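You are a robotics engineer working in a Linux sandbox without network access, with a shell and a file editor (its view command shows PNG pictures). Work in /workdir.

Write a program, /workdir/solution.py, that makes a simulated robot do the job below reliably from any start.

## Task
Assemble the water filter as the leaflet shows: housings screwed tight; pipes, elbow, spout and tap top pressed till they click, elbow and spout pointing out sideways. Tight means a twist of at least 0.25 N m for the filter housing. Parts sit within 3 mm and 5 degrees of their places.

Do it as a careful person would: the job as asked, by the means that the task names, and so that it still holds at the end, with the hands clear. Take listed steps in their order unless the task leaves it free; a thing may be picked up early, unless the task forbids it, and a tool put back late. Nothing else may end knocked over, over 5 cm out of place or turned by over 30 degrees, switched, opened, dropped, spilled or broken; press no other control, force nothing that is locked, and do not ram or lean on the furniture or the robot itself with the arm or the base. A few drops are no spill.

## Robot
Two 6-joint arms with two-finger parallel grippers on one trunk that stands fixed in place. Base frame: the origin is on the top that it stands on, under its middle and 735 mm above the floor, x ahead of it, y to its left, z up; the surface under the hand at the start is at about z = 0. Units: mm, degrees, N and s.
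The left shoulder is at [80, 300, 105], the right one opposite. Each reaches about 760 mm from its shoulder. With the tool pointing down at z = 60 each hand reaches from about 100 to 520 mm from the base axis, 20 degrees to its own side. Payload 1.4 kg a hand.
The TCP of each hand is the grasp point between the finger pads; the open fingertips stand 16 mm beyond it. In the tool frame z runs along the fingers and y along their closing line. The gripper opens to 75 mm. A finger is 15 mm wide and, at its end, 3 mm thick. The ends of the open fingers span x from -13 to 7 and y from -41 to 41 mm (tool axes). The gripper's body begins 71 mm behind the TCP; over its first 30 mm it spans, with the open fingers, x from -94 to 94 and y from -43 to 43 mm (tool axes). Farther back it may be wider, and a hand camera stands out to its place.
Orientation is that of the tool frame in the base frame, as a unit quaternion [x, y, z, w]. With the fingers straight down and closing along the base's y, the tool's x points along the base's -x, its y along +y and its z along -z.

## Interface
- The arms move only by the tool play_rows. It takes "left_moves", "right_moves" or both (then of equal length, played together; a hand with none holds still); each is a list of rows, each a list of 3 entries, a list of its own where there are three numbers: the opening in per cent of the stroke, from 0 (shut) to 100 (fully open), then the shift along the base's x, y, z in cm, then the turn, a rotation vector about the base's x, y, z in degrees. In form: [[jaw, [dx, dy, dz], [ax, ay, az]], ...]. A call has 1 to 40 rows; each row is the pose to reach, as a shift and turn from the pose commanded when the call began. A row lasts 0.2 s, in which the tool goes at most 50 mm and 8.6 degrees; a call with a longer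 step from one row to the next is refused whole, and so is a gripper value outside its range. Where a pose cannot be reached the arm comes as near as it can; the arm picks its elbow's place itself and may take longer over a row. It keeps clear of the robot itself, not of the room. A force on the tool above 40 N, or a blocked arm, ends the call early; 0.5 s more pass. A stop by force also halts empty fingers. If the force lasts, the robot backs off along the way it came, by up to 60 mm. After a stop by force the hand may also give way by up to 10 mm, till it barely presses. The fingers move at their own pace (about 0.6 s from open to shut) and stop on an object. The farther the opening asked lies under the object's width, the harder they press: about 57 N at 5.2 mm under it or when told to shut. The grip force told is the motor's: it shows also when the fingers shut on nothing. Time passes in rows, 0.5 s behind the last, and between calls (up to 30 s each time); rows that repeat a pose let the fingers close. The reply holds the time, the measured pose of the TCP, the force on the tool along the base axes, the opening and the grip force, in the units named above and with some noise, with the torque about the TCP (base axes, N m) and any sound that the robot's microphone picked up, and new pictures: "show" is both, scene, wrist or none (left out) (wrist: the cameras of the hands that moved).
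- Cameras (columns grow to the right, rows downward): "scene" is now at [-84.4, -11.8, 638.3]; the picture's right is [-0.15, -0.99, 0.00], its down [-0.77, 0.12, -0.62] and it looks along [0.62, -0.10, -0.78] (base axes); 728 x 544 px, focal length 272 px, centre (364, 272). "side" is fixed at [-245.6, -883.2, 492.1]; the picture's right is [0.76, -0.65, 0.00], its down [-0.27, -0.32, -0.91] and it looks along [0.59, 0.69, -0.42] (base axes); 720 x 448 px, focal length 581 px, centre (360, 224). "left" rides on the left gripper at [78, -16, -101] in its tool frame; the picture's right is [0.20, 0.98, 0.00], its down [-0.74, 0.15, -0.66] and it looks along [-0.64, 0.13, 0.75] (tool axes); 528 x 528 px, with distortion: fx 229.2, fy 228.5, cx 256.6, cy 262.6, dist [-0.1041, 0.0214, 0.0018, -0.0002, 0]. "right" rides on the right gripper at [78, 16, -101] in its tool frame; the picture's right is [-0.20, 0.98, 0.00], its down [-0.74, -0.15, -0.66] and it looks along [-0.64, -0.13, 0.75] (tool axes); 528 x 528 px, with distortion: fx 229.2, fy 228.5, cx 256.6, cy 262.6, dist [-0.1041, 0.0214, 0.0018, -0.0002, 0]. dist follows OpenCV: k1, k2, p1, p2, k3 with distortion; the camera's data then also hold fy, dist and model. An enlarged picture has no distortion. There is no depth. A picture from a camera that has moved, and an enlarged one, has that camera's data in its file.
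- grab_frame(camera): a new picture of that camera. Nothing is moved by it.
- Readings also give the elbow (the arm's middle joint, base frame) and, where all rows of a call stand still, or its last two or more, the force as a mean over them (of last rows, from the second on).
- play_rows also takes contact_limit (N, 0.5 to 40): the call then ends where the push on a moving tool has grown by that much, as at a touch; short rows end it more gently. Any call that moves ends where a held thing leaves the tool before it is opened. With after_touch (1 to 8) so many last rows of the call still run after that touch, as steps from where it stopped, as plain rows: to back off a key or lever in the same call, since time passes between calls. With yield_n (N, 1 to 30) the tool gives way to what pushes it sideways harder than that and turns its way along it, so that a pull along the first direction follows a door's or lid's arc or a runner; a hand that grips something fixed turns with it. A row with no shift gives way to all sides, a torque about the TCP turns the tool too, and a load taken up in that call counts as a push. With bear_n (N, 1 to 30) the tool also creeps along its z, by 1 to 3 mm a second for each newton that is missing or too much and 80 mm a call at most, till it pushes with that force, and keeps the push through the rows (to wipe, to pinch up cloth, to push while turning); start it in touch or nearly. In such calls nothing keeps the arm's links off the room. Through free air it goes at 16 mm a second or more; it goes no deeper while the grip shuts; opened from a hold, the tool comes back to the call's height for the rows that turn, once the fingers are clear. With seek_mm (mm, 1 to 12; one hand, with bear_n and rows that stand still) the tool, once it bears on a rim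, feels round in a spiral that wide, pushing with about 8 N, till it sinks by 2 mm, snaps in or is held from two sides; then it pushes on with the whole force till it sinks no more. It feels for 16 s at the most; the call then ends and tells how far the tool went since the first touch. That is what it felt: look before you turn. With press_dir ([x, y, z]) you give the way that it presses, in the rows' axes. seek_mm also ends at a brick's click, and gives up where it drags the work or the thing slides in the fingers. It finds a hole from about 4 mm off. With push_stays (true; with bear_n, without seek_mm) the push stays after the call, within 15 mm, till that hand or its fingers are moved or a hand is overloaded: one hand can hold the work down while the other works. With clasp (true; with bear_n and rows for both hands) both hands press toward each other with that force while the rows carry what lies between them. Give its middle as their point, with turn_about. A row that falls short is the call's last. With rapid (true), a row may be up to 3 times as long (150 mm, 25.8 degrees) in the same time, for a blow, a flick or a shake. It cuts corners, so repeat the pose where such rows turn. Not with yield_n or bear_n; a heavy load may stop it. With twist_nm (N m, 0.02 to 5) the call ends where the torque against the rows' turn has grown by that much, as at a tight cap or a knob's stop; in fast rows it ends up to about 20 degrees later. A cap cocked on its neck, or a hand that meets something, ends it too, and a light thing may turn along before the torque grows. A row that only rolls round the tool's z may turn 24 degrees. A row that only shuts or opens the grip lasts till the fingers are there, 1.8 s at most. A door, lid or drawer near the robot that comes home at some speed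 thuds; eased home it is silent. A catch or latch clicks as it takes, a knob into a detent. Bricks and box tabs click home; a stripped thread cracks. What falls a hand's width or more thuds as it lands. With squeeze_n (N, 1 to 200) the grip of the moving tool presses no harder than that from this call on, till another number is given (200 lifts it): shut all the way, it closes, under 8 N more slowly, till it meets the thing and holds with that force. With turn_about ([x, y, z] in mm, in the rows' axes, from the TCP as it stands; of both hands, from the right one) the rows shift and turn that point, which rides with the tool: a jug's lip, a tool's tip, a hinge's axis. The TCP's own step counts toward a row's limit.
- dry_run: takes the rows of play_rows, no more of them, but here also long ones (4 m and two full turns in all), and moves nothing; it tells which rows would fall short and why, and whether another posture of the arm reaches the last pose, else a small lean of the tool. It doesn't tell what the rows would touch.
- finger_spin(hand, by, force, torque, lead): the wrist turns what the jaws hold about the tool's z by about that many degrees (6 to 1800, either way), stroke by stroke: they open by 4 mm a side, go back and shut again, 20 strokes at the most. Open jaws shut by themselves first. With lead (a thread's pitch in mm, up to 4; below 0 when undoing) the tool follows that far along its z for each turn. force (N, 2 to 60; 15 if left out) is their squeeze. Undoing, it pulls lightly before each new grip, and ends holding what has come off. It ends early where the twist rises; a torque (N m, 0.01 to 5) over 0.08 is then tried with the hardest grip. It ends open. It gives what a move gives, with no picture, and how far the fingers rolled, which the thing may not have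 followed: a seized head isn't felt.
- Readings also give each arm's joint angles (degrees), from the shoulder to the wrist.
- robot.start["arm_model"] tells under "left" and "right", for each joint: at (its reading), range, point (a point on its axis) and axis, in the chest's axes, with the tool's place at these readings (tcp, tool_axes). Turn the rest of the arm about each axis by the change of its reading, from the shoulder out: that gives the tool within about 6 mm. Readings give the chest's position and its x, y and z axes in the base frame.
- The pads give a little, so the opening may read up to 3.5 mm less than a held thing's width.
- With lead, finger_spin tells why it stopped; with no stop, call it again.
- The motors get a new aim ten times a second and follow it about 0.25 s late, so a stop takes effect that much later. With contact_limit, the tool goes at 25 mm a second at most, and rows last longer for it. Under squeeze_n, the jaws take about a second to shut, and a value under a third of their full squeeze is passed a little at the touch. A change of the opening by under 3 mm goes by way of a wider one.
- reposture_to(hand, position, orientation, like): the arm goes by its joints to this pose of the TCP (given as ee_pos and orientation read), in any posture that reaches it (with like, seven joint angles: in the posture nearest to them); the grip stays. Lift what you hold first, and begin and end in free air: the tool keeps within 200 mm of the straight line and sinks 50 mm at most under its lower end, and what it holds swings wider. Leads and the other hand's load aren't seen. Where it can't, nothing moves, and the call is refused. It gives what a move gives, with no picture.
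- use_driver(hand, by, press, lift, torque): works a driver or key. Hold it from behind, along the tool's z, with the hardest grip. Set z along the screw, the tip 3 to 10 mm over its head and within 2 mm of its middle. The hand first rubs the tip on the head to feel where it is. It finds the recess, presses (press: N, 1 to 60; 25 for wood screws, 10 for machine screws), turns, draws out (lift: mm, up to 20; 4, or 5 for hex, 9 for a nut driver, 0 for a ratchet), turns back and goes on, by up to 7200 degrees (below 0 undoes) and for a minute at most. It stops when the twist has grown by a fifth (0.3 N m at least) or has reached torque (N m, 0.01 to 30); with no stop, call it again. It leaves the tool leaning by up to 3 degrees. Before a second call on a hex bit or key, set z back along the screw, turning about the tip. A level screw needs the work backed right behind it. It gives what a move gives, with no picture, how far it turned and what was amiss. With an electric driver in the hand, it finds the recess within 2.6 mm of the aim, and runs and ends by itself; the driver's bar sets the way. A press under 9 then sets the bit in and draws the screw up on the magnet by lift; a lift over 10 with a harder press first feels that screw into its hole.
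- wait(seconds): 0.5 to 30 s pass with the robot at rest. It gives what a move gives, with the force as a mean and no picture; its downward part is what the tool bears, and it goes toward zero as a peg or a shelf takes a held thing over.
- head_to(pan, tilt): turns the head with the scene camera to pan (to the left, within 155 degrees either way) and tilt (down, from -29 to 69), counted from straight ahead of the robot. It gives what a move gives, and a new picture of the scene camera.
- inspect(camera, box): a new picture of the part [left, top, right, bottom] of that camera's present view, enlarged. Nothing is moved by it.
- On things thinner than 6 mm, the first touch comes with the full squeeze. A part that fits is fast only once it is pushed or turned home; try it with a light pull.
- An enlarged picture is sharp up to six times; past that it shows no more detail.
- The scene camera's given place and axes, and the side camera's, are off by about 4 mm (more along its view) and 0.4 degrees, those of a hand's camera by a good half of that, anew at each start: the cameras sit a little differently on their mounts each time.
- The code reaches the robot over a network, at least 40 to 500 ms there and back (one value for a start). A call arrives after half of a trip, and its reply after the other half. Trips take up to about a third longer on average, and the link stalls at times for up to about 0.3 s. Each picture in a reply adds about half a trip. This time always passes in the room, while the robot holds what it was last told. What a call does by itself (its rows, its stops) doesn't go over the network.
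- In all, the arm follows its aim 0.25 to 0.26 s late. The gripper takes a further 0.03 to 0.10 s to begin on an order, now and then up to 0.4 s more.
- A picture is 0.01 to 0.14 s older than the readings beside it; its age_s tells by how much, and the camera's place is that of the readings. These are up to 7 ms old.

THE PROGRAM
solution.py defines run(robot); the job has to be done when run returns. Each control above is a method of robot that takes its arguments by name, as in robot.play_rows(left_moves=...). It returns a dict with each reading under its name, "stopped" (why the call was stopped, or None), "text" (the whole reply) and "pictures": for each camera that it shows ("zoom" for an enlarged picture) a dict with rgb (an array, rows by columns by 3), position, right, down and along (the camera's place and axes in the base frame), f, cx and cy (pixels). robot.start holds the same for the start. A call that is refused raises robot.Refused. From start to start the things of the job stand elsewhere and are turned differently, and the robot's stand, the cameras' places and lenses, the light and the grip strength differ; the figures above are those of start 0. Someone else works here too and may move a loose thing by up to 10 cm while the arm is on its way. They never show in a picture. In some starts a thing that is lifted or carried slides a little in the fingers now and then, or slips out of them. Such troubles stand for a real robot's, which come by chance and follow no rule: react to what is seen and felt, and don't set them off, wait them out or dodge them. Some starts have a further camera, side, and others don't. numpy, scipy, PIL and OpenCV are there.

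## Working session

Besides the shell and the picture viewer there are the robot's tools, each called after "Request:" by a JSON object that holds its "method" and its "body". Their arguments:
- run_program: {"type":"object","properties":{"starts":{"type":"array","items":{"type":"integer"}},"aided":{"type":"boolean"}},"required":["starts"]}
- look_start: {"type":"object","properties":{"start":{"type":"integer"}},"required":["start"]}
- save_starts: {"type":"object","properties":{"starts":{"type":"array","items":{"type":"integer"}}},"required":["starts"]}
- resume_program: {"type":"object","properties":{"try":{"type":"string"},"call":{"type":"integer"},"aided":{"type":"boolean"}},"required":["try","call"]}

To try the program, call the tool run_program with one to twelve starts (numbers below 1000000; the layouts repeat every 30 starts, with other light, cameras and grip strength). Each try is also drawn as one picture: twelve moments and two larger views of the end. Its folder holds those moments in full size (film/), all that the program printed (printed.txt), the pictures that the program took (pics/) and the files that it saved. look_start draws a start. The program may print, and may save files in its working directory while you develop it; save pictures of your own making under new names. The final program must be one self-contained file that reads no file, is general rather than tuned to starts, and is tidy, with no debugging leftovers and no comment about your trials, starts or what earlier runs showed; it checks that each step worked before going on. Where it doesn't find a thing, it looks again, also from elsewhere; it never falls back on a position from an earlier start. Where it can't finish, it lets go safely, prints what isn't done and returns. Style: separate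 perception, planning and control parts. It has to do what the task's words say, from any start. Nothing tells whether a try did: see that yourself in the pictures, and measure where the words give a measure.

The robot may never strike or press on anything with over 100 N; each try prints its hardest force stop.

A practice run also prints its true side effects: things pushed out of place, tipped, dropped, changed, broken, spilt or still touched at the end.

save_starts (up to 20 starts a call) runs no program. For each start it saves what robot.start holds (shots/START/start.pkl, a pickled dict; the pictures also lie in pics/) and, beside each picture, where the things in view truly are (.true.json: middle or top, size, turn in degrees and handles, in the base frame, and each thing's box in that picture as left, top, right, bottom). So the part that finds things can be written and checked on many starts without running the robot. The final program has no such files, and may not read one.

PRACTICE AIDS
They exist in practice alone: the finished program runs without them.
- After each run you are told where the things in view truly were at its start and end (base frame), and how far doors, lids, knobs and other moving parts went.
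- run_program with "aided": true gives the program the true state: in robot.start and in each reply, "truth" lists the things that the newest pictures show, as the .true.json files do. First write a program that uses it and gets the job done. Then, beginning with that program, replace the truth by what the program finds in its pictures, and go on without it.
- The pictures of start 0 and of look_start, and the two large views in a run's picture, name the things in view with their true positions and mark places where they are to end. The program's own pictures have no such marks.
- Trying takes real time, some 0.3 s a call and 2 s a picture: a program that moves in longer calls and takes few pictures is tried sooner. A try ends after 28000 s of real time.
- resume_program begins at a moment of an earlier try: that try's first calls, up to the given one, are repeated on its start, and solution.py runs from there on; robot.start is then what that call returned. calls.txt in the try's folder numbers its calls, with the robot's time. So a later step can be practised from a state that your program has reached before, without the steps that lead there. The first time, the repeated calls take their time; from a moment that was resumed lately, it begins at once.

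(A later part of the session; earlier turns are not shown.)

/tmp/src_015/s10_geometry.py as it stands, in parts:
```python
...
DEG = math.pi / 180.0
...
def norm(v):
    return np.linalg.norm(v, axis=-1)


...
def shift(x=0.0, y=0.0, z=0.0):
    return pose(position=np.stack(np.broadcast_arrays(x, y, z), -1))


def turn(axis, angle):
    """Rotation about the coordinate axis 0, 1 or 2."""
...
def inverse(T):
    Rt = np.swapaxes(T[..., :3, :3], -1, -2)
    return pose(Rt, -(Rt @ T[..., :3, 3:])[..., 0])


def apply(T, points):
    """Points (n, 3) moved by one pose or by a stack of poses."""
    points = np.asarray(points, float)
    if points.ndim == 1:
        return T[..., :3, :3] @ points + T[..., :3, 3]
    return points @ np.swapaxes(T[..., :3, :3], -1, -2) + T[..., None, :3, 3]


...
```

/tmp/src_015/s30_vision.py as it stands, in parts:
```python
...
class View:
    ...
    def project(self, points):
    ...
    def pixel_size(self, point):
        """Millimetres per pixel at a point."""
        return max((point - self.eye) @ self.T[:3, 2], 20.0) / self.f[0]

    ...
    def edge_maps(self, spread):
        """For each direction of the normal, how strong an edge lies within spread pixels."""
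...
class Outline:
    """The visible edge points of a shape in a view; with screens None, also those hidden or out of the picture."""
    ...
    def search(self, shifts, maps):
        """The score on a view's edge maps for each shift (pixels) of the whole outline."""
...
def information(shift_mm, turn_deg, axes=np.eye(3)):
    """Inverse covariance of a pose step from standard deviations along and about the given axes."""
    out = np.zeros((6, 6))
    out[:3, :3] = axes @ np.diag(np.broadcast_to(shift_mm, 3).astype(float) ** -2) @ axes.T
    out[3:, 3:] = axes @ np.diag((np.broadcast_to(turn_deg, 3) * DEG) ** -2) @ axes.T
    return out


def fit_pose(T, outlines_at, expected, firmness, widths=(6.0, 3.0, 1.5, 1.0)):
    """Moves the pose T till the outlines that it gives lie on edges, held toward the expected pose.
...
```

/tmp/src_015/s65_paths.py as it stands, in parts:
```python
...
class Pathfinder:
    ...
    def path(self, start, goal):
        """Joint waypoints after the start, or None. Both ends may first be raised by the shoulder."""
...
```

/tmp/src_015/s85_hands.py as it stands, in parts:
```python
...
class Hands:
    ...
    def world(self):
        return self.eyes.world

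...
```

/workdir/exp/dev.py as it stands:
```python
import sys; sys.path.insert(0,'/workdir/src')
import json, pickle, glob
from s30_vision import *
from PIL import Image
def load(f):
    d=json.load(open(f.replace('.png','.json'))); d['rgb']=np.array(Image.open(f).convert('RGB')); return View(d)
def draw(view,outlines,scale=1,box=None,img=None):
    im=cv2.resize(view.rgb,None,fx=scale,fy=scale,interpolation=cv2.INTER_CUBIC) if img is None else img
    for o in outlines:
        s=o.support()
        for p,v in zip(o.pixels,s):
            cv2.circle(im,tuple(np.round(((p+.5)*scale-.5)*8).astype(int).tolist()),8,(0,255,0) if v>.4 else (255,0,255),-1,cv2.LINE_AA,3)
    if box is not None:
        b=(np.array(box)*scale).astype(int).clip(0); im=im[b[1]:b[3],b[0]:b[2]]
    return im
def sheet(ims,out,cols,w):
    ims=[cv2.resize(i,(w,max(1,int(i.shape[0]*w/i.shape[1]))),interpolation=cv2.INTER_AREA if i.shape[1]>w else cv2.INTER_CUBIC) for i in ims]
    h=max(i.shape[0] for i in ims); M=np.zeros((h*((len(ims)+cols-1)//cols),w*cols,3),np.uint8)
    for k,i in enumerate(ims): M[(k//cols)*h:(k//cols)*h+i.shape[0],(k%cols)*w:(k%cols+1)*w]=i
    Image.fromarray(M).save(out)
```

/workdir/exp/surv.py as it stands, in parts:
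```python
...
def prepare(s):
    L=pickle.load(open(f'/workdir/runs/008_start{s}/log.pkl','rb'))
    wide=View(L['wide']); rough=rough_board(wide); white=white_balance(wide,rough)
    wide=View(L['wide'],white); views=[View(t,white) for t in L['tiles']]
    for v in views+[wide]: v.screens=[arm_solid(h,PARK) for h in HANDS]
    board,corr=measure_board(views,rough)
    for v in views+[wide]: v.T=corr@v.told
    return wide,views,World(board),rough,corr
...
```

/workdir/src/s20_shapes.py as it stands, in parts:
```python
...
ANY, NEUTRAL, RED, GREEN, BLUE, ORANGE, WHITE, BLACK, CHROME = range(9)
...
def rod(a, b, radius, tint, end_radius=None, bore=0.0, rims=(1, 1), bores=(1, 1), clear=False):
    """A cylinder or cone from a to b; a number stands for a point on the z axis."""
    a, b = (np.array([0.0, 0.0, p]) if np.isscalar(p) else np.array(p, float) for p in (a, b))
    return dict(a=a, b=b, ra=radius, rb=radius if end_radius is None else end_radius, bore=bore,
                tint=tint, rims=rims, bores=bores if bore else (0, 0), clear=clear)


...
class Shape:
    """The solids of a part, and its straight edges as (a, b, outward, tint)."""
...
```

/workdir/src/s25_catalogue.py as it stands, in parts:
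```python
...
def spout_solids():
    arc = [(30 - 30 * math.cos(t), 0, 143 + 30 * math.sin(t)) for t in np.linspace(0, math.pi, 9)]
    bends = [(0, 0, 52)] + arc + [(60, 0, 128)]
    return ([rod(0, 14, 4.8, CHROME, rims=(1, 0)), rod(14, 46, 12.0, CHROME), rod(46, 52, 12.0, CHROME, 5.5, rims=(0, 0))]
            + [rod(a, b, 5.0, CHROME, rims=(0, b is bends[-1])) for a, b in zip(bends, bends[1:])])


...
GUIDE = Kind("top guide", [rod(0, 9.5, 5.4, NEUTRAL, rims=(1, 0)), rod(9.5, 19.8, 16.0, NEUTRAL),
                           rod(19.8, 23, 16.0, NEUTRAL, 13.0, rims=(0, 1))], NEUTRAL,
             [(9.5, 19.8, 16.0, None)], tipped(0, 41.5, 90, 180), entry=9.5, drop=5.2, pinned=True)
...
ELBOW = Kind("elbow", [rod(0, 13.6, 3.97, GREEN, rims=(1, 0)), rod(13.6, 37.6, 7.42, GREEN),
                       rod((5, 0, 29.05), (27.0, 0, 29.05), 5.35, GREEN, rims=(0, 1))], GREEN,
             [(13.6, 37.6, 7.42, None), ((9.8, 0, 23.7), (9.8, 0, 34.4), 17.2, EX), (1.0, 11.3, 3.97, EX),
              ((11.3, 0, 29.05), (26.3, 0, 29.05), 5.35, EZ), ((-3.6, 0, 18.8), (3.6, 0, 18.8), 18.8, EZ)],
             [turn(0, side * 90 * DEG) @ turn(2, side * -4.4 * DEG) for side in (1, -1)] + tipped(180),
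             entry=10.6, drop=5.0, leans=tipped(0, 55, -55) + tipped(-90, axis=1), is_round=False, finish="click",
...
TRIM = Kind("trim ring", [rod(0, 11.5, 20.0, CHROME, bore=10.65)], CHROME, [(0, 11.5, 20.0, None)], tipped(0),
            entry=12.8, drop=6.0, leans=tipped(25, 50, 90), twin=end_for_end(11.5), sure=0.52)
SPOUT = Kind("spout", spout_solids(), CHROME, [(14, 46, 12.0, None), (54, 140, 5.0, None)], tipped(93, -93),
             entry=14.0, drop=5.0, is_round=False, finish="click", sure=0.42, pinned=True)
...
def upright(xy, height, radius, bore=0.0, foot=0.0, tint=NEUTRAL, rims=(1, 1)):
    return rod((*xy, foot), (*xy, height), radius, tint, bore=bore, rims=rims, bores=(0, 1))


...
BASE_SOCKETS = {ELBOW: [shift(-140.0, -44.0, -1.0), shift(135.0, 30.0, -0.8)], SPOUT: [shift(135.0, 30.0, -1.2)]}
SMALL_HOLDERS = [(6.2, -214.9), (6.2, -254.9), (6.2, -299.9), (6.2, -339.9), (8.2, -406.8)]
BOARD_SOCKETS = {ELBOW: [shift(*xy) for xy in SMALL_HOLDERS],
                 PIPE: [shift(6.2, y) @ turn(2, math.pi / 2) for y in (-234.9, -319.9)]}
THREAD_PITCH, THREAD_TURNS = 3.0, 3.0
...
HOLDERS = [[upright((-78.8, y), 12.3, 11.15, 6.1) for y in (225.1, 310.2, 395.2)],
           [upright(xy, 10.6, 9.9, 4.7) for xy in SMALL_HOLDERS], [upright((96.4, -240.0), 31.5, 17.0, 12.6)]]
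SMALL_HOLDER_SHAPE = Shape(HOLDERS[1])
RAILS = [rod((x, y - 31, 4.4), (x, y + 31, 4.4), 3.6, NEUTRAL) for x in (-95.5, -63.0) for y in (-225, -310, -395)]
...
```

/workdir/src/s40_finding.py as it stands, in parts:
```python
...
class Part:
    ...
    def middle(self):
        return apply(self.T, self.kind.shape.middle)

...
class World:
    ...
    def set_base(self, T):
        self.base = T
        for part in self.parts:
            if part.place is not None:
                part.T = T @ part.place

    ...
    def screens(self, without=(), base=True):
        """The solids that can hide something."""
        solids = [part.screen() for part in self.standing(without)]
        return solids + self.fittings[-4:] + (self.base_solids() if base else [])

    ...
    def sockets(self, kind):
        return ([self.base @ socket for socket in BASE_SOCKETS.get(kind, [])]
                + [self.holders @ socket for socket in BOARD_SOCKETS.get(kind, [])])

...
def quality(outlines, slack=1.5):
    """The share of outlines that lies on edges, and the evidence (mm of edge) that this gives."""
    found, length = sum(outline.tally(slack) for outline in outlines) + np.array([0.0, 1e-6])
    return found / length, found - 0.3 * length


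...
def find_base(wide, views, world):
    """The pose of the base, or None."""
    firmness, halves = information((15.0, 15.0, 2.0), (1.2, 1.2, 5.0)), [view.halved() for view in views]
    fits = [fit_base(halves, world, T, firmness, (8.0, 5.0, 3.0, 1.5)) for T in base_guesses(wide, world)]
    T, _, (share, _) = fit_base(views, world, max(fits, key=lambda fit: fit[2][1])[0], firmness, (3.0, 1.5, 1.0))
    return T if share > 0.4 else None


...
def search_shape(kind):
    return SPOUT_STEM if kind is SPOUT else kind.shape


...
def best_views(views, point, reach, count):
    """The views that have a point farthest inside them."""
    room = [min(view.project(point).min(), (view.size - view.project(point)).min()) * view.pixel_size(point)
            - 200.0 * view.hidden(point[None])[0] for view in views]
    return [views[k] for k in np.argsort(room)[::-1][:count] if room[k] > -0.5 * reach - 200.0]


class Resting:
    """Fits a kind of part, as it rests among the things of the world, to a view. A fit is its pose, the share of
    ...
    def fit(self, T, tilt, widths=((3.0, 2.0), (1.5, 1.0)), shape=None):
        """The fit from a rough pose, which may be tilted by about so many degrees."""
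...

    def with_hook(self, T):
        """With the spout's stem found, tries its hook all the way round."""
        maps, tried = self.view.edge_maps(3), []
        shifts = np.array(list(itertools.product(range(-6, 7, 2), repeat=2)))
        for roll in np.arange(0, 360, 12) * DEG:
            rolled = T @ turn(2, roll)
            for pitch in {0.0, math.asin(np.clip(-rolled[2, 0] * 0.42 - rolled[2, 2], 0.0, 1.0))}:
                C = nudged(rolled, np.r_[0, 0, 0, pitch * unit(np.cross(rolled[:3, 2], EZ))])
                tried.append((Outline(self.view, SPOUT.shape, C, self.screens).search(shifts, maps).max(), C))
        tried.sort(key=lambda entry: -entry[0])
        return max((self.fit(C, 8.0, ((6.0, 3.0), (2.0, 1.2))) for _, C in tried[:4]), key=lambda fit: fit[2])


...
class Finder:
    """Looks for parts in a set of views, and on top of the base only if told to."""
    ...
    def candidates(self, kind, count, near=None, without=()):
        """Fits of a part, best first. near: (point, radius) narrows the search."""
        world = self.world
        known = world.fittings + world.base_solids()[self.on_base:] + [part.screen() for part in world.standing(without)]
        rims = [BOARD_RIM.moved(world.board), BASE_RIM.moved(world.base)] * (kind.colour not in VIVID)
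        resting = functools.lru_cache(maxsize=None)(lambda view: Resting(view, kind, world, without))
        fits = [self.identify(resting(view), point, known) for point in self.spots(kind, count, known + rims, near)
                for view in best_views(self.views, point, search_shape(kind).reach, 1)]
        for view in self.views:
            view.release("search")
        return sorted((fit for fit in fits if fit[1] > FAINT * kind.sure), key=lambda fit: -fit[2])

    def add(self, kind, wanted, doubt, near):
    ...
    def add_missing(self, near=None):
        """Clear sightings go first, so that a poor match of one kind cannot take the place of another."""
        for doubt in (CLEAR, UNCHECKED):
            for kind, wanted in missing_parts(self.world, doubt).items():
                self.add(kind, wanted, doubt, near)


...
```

View /workdir/v/m.png

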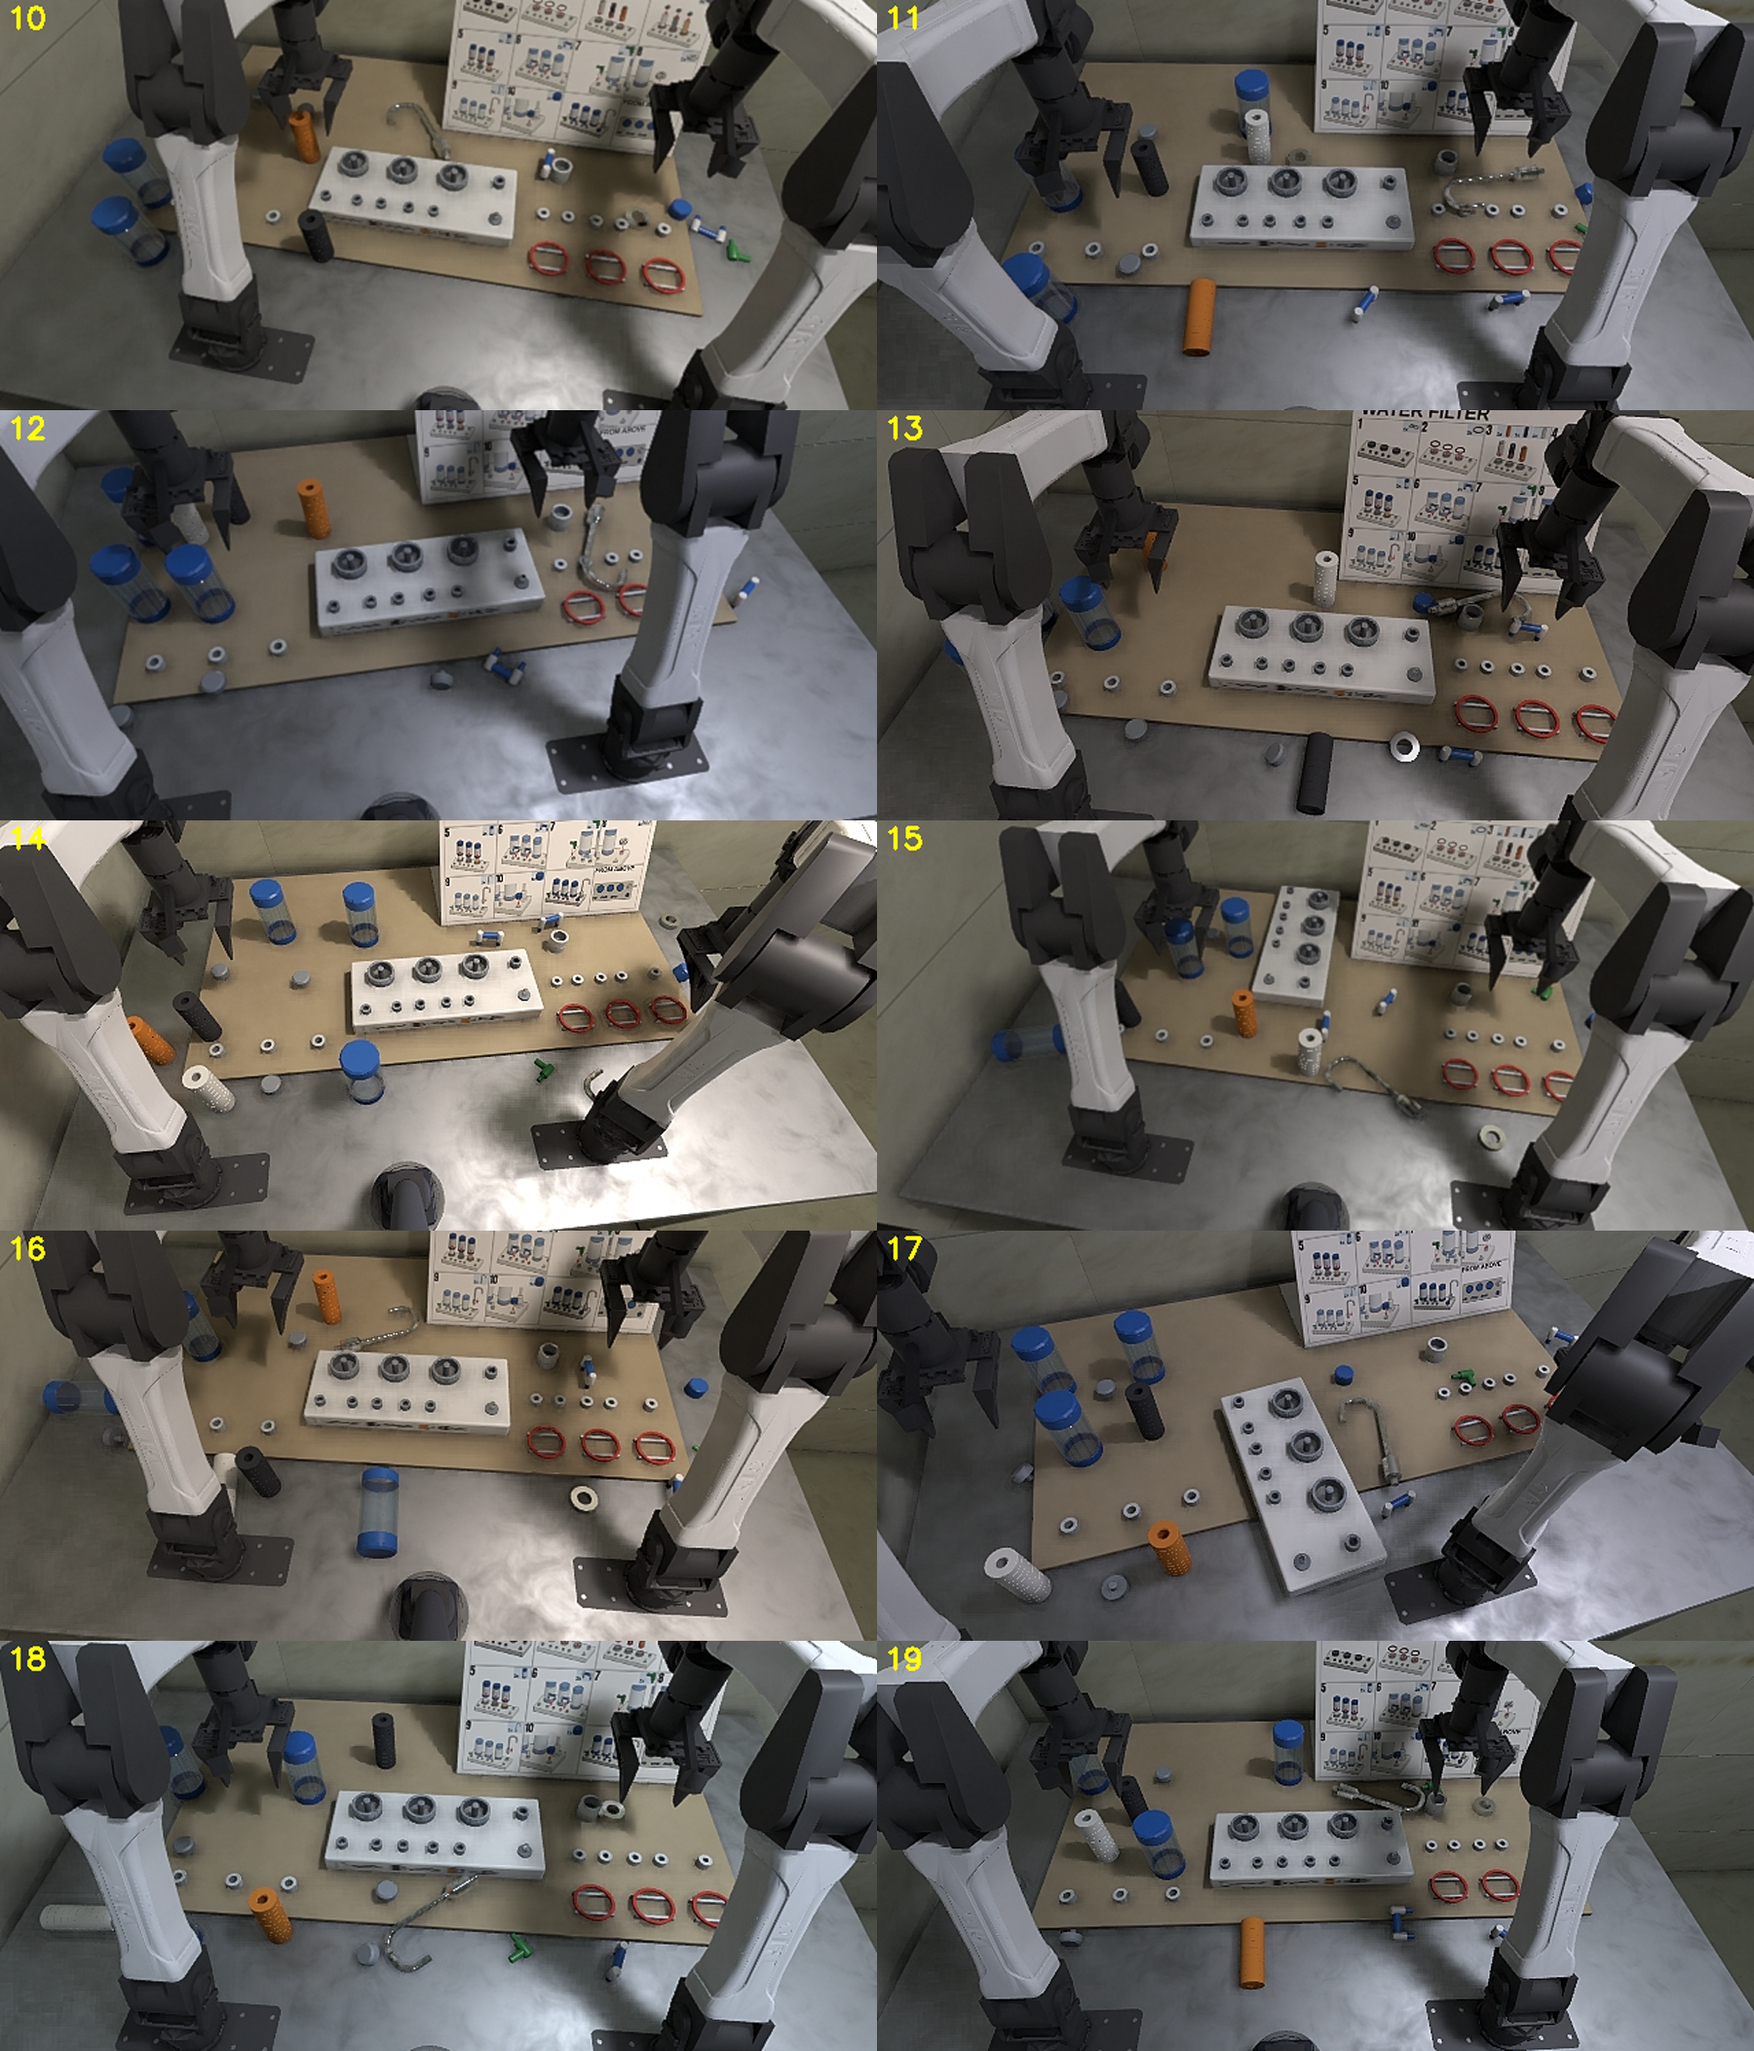

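```bash
cd /workdir && export OMP_NUM_THREADS=1 && cat > /tmp/q.py <<'EOF'
import sys; sys.path.insert(0,'/workdir/exp')
from surv import *
wide,views,W,rough,corr=prepare(6); W.set_base(find_base(wide,views,W))
vs=[views[5],views[7]]; scr=W.screens()
res=[]
for z in (-14,-7,0,6):
  for yaw in range(0,360,20):
    T=W.board@shift(96.4,-240,z)@turn(2,yaw*DEG)
    oa=lambda M:[Outline(v,SPOUT.shape,M,scr) for v in vs]
    M,_=fit_pose(T,oa,T,information((1,1,6),(3,3,20)),(8,5,3,1.5,1))
    res.append((quality(oa(M)),z,yaw,M))
res.sort(key=lambda r:-r[0][0])
for q,z,yaw,M in res[:6]:
    L=inverse(W.board)@M; print(np.round(q,2),z,yaw,L[:3,3],L[:3,2]*57.3,math.atan2(L[1,0],L[0,0])/DEG)
M=res[0][3]
ims=[]
for v in vs:
    p=v.project(apply(M,SPOUT.shape.skin)); b=np.r_[p.min(0)-30,p.max(0)+30]
    ims.append(draw(v,[Outline(v,SPOUT.shape,M,scr)],2,b))
sheet(ims,'/workdir/v/m.png',2,450)
EOF
python3 /tmp/q.py
```

```text
[0.3 4.6] -7 140 [  96.2 -239.3   -7. ] [-2.6  0.1 57.2] 149.397542798107
[0.3 3.5] -7 160 [  96.2 -240.8   -9.8] [-2.1 -0.9 57.3] 151.5490192072484
[ 0.3 -3.7] -14 260 [  95.9 -240.9  -18.6] [ 6.4 -5.2 56.7] -92.38464600484009
[ 0.3 -2.9] -14 140 [  96.3 -239.3  -10.4] [-1.8 -0.4 57.3] 149.31083568262235
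[ 0.3 -9.5] 6 260 [  95.9 -241.2   -2.3] [-0.4 -1.7 57.3] -91.8679349133877
[ 0.3 -8.1] 6 160 [  95.7 -240.9   -3.4] [ 0.9 -2.5 57.2] 151.77946538356434
```

View /workdir/v/m.png

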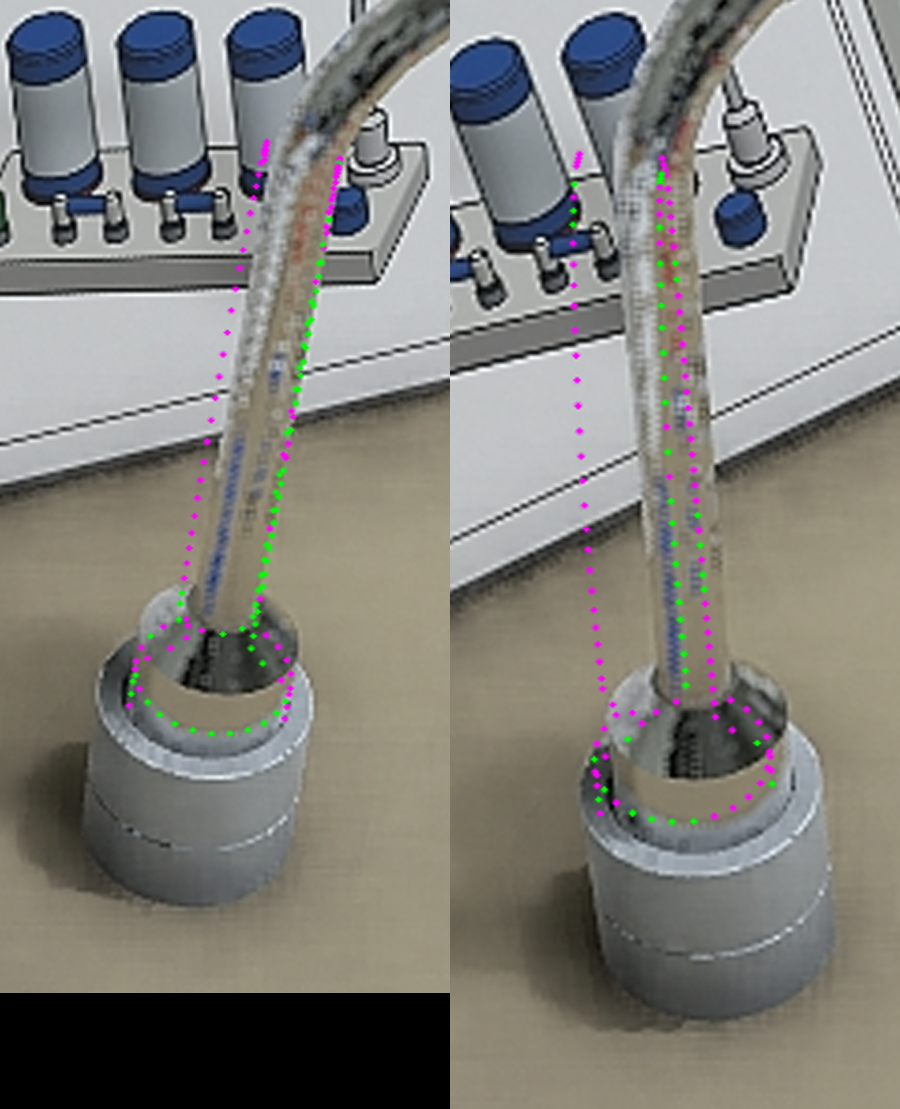

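```bash
cd /workdir && export OMP_NUM_THREADS=1 && cat > /tmp/e2.py <<'EOF'
import sys; sys.path.insert(0,'/workdir/exp'); from ed import *
f='s25_catalogue.py'
sub(f,'''SMALL_HOLDERS = [(6.2, -214.9), (6.2, -254.9), (6.2, -299.9), (6.2, -339.9), (8.2, -406.8)]
BOARD_SOCKETS = {ELBOW: [shift(*xy) for xy in SMALL_HOLDERS],
''','''SMALL_HOLDERS, BIG_HOLDER = [(6.2, -214.9), (6.2, -254.9), (6.2, -299.9), (6.2, -339.9), (8.2, -406.8)], (96.4, -240.0)
BOARD_SOCKETS = {ELBOW: [shift(*xy) for xy in SMALL_HOLDERS], SPOUT: [shift(*BIG_HOLDER)],
''')
sub(f,'[upright((96.4, -240.0), 31.5, 17.0, 12.6)]]','[upright(BIG_HOLDER, 31.5, 17.0, 12.6)]]')
sub(f,'SMALL_HOLDER_SHAPE = Shape(HOLDERS[1])','SOCKET_HOLDERS = Shape(HOLDERS[1] + HOLDERS[2])')
f='s40_finding.py'
sub(f,'''    def with_hook(self, T):''','''    def socketed(self, socket, turns):
        """The fit of a part that stands in a socket, with a little play, and is turned by about one of some angles."""
        view, shape, maps = self.view, self.kind.shape, self.view.edge_maps(3)
        outlines_at = lambda T: [Outline(view, shape, T, self.screens)]
        shifts = np.array(list(itertools.product(range(-6, 7, 2), repeat=2)))
        starts = sorted(socket @ turn(2, turns * DEG), key=lambda T: -outlines_at(T)[0].search(shifts, maps).max())
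        poses = [fit_pose(T, outlines_at, T, information(1.0, (2.0, 2.0, 20.0)), (6.0, 4.0, 2.5, 1.5, 1.0))[0] for T in starts[:4]]
        return max(((T, *quality(outlines_at(T))) for T in poses), key=lambda fit: fit[2])

    def with_hook(self, T):''')
EOF
python3 /tmp/e2.py; cat > /tmp/q.py <<'EOF'
import sys; sys.path.insert(0,'/workdir/exp')
from surv import *
np.set_printoptions(precision=2)
for s in (6,0,1,7,8):
  wide,views,W,rough,corr=prepare(s); W.set_base(find_base(wide,views,W))
  S=W.board@BOARD_SOCKETS[SPOUT][0]
  for v in best_views(views,apply(S,SPOUT.shape.middle),90,2):
    R=Resting(v,SPOUT,W); T,sh,ev=R.socketed(S,np.arange(0,360,10)); L=inverse(S)@T
    stem=Shape(spout_solids()[:3]+[rod(52,100,5.,CHROME,rims=(0,0))])
    oa=lambda M:[Outline(v,stem,M,R.screens)]
    M=fit_pose(S,oa,S,information(1.0,(2,2,20)),(6,4,2.5,1.5,1))[0]
    print(s,round(sh,2),round(ev),L[:3,3],L[:2,2]*57.3,round(math.atan2(L[1,0],L[0,0])/DEG),'stem',np.round(quality(oa(M)),2),(inverse(S)@M)[:3,3])
EOF
python3 /tmp/q.py
```

```text
6 0.36 24 [ 0.48  0.74 -0.09] [-1.75 -0.89] -91 stem [ 0.44 20.33] [ 0.32  0.84 -0.09]
6 0.38 32 [-0.97 -1.21 -0.39] [-1.79 -0.89] -91 stem [ 0.46 23.17] [-1.03 -0.72 -0.6 ]
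0 0.16 -48 [ 0.05  1.13 -0.59] [-3.8  -0.72] -38 stem [  0.09 -30.31] [-0.58  0.25 -0.65]
0 0.13 -57 [-0.52  0.22 -0.64] [-1.6   0.99] 38 stem [  0.07 -31.89] [-0.66  0.38 -0.78]
1 0.12 -73 [-0.86  0.22 -0.66] [ 0.11 -0.08] -68 stem [  0.08 -31.19] [-0.44  0.16 -0.42]
1 0.18 -33 [-0.58 -0.83 -0.38] [-1.7   0.15] -11 stem [  0.08 -31.43] [-0.55 -0.41 -0.42]
7 0.16 -48 [-0.31 -0.41 -0.16] [-1.02  2.08] 153 stem [  0.08 -30.82] [-0.29  0.07 -0.24]
7 0.18 -34 [-0.38  0.13 -0.34] [-1.53  0.41] -11 stem [  0.16 -20.41] [-0.12  1.19 -0.32]
8 0.16 -53 [ 0.15 -0.04  0.09] [-2.6   2.31] -69 stem [  0.08 -31.37] [-0.33  0.19 -0.33]
8 0.08 -73 [-0.34  0.01 -0.3 ] [-1.4   1.18] -4 stem [  0.07 -32.86] [-0.25  1.12 -0.6 ]
```

```bash
cd /workdir && export OMP_NUM_THREADS=1 && cat > /tmp/e2.py <<'EOF'
import sys; sys.path.insert(0,'/workdir/exp'); from ed import *
f='s40_finding.py'
sub(f,'''    def socketed(self, socket, turns):
        """The fit of a part that stands in a socket, with a little play, and is turned by about one of some angles."""
''','''    def socketed(self, socket, turns=np.arange(0, 360, 12)):
        """The fit of a part that stands in a socket, with a little play, and is turned by about one of some angles."""
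''')
sub(f,'''                for view in best_views(self.views, point, search_shape(kind).reach, 1)]
''','''                for view in best_views(self.views, point, search_shape(kind).reach, 1)]
        fits += [resting(view).socketed(socket) for socket in world.sockets(kind)
                 if near is None or norm(apply(socket, kind.shape.middle) - near[0]) < near[1] + kind.shape.reach
                 for view in best_views(self.views, apply(socket, kind.shape.middle), 0.0, 1)]
''')
EOF
python3 /tmp/e2.py; cat > /tmp/q.py <<'EOF'
import sys; sys.path.insert(0,'/workdir/exp')
from surv import *
np.set_printoptions(precision=2)
ims=[]
for s in (6,7):
  wide,views,W,rough,corr=prepare(s); W.set_base(find_base(wide,views,W)); t0=time.time()
  Finder(views,W).add_missing(); print(time.time()-t0)
  for p in W.parts:
    if p.kind in (GUIDE,TRIM,SPOUT):
      v=best_views(views,p.middle,p.kind.shape.reach,1)[0]; o=Outline(v,p.kind.shape,p.T,W.screens([p]))
      print(s,p.kind.name,p.middle.round(),round(p.share,2),p.doubt,'vis',round(o.share,2))
      c=v.project(p.middle); r=p.kind.shape.reach*2/v.pixel_size(p.middle); ims.append(draw(v,[o],3,np.r_[c-r,c+r]))
sheet(ims,'/workdir/v/m.png',5,260)
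EOF
python3 /tmp/q.py
```

```text
25.25837731361389
6 trim ring [ 398. -381.   18.] 0.63 0 vis 1.0
6 top guide [331. 297.  23.] 0.75 0 vis 1.0
6 top guide [256. 140.  23.] 0.65 0 vis 1.0
6 top guide [570. 309.  24.] 0.6 0 vis 0.36
6 spout [ 396. -312.  100.] 0.36 1 vis 0.87
25.484089374542236
7 spout [ 405. -186.   28.] 0.47 0 vis 1.0
7 top guide [418. 385.  23.] 0.79 0 vis 1.0
7 top guide [196. 355.  11.] 0.68 0 vis 1.0
7 trim ring [ 482. -105.   38.] 0.51 1 vis 1.0
```

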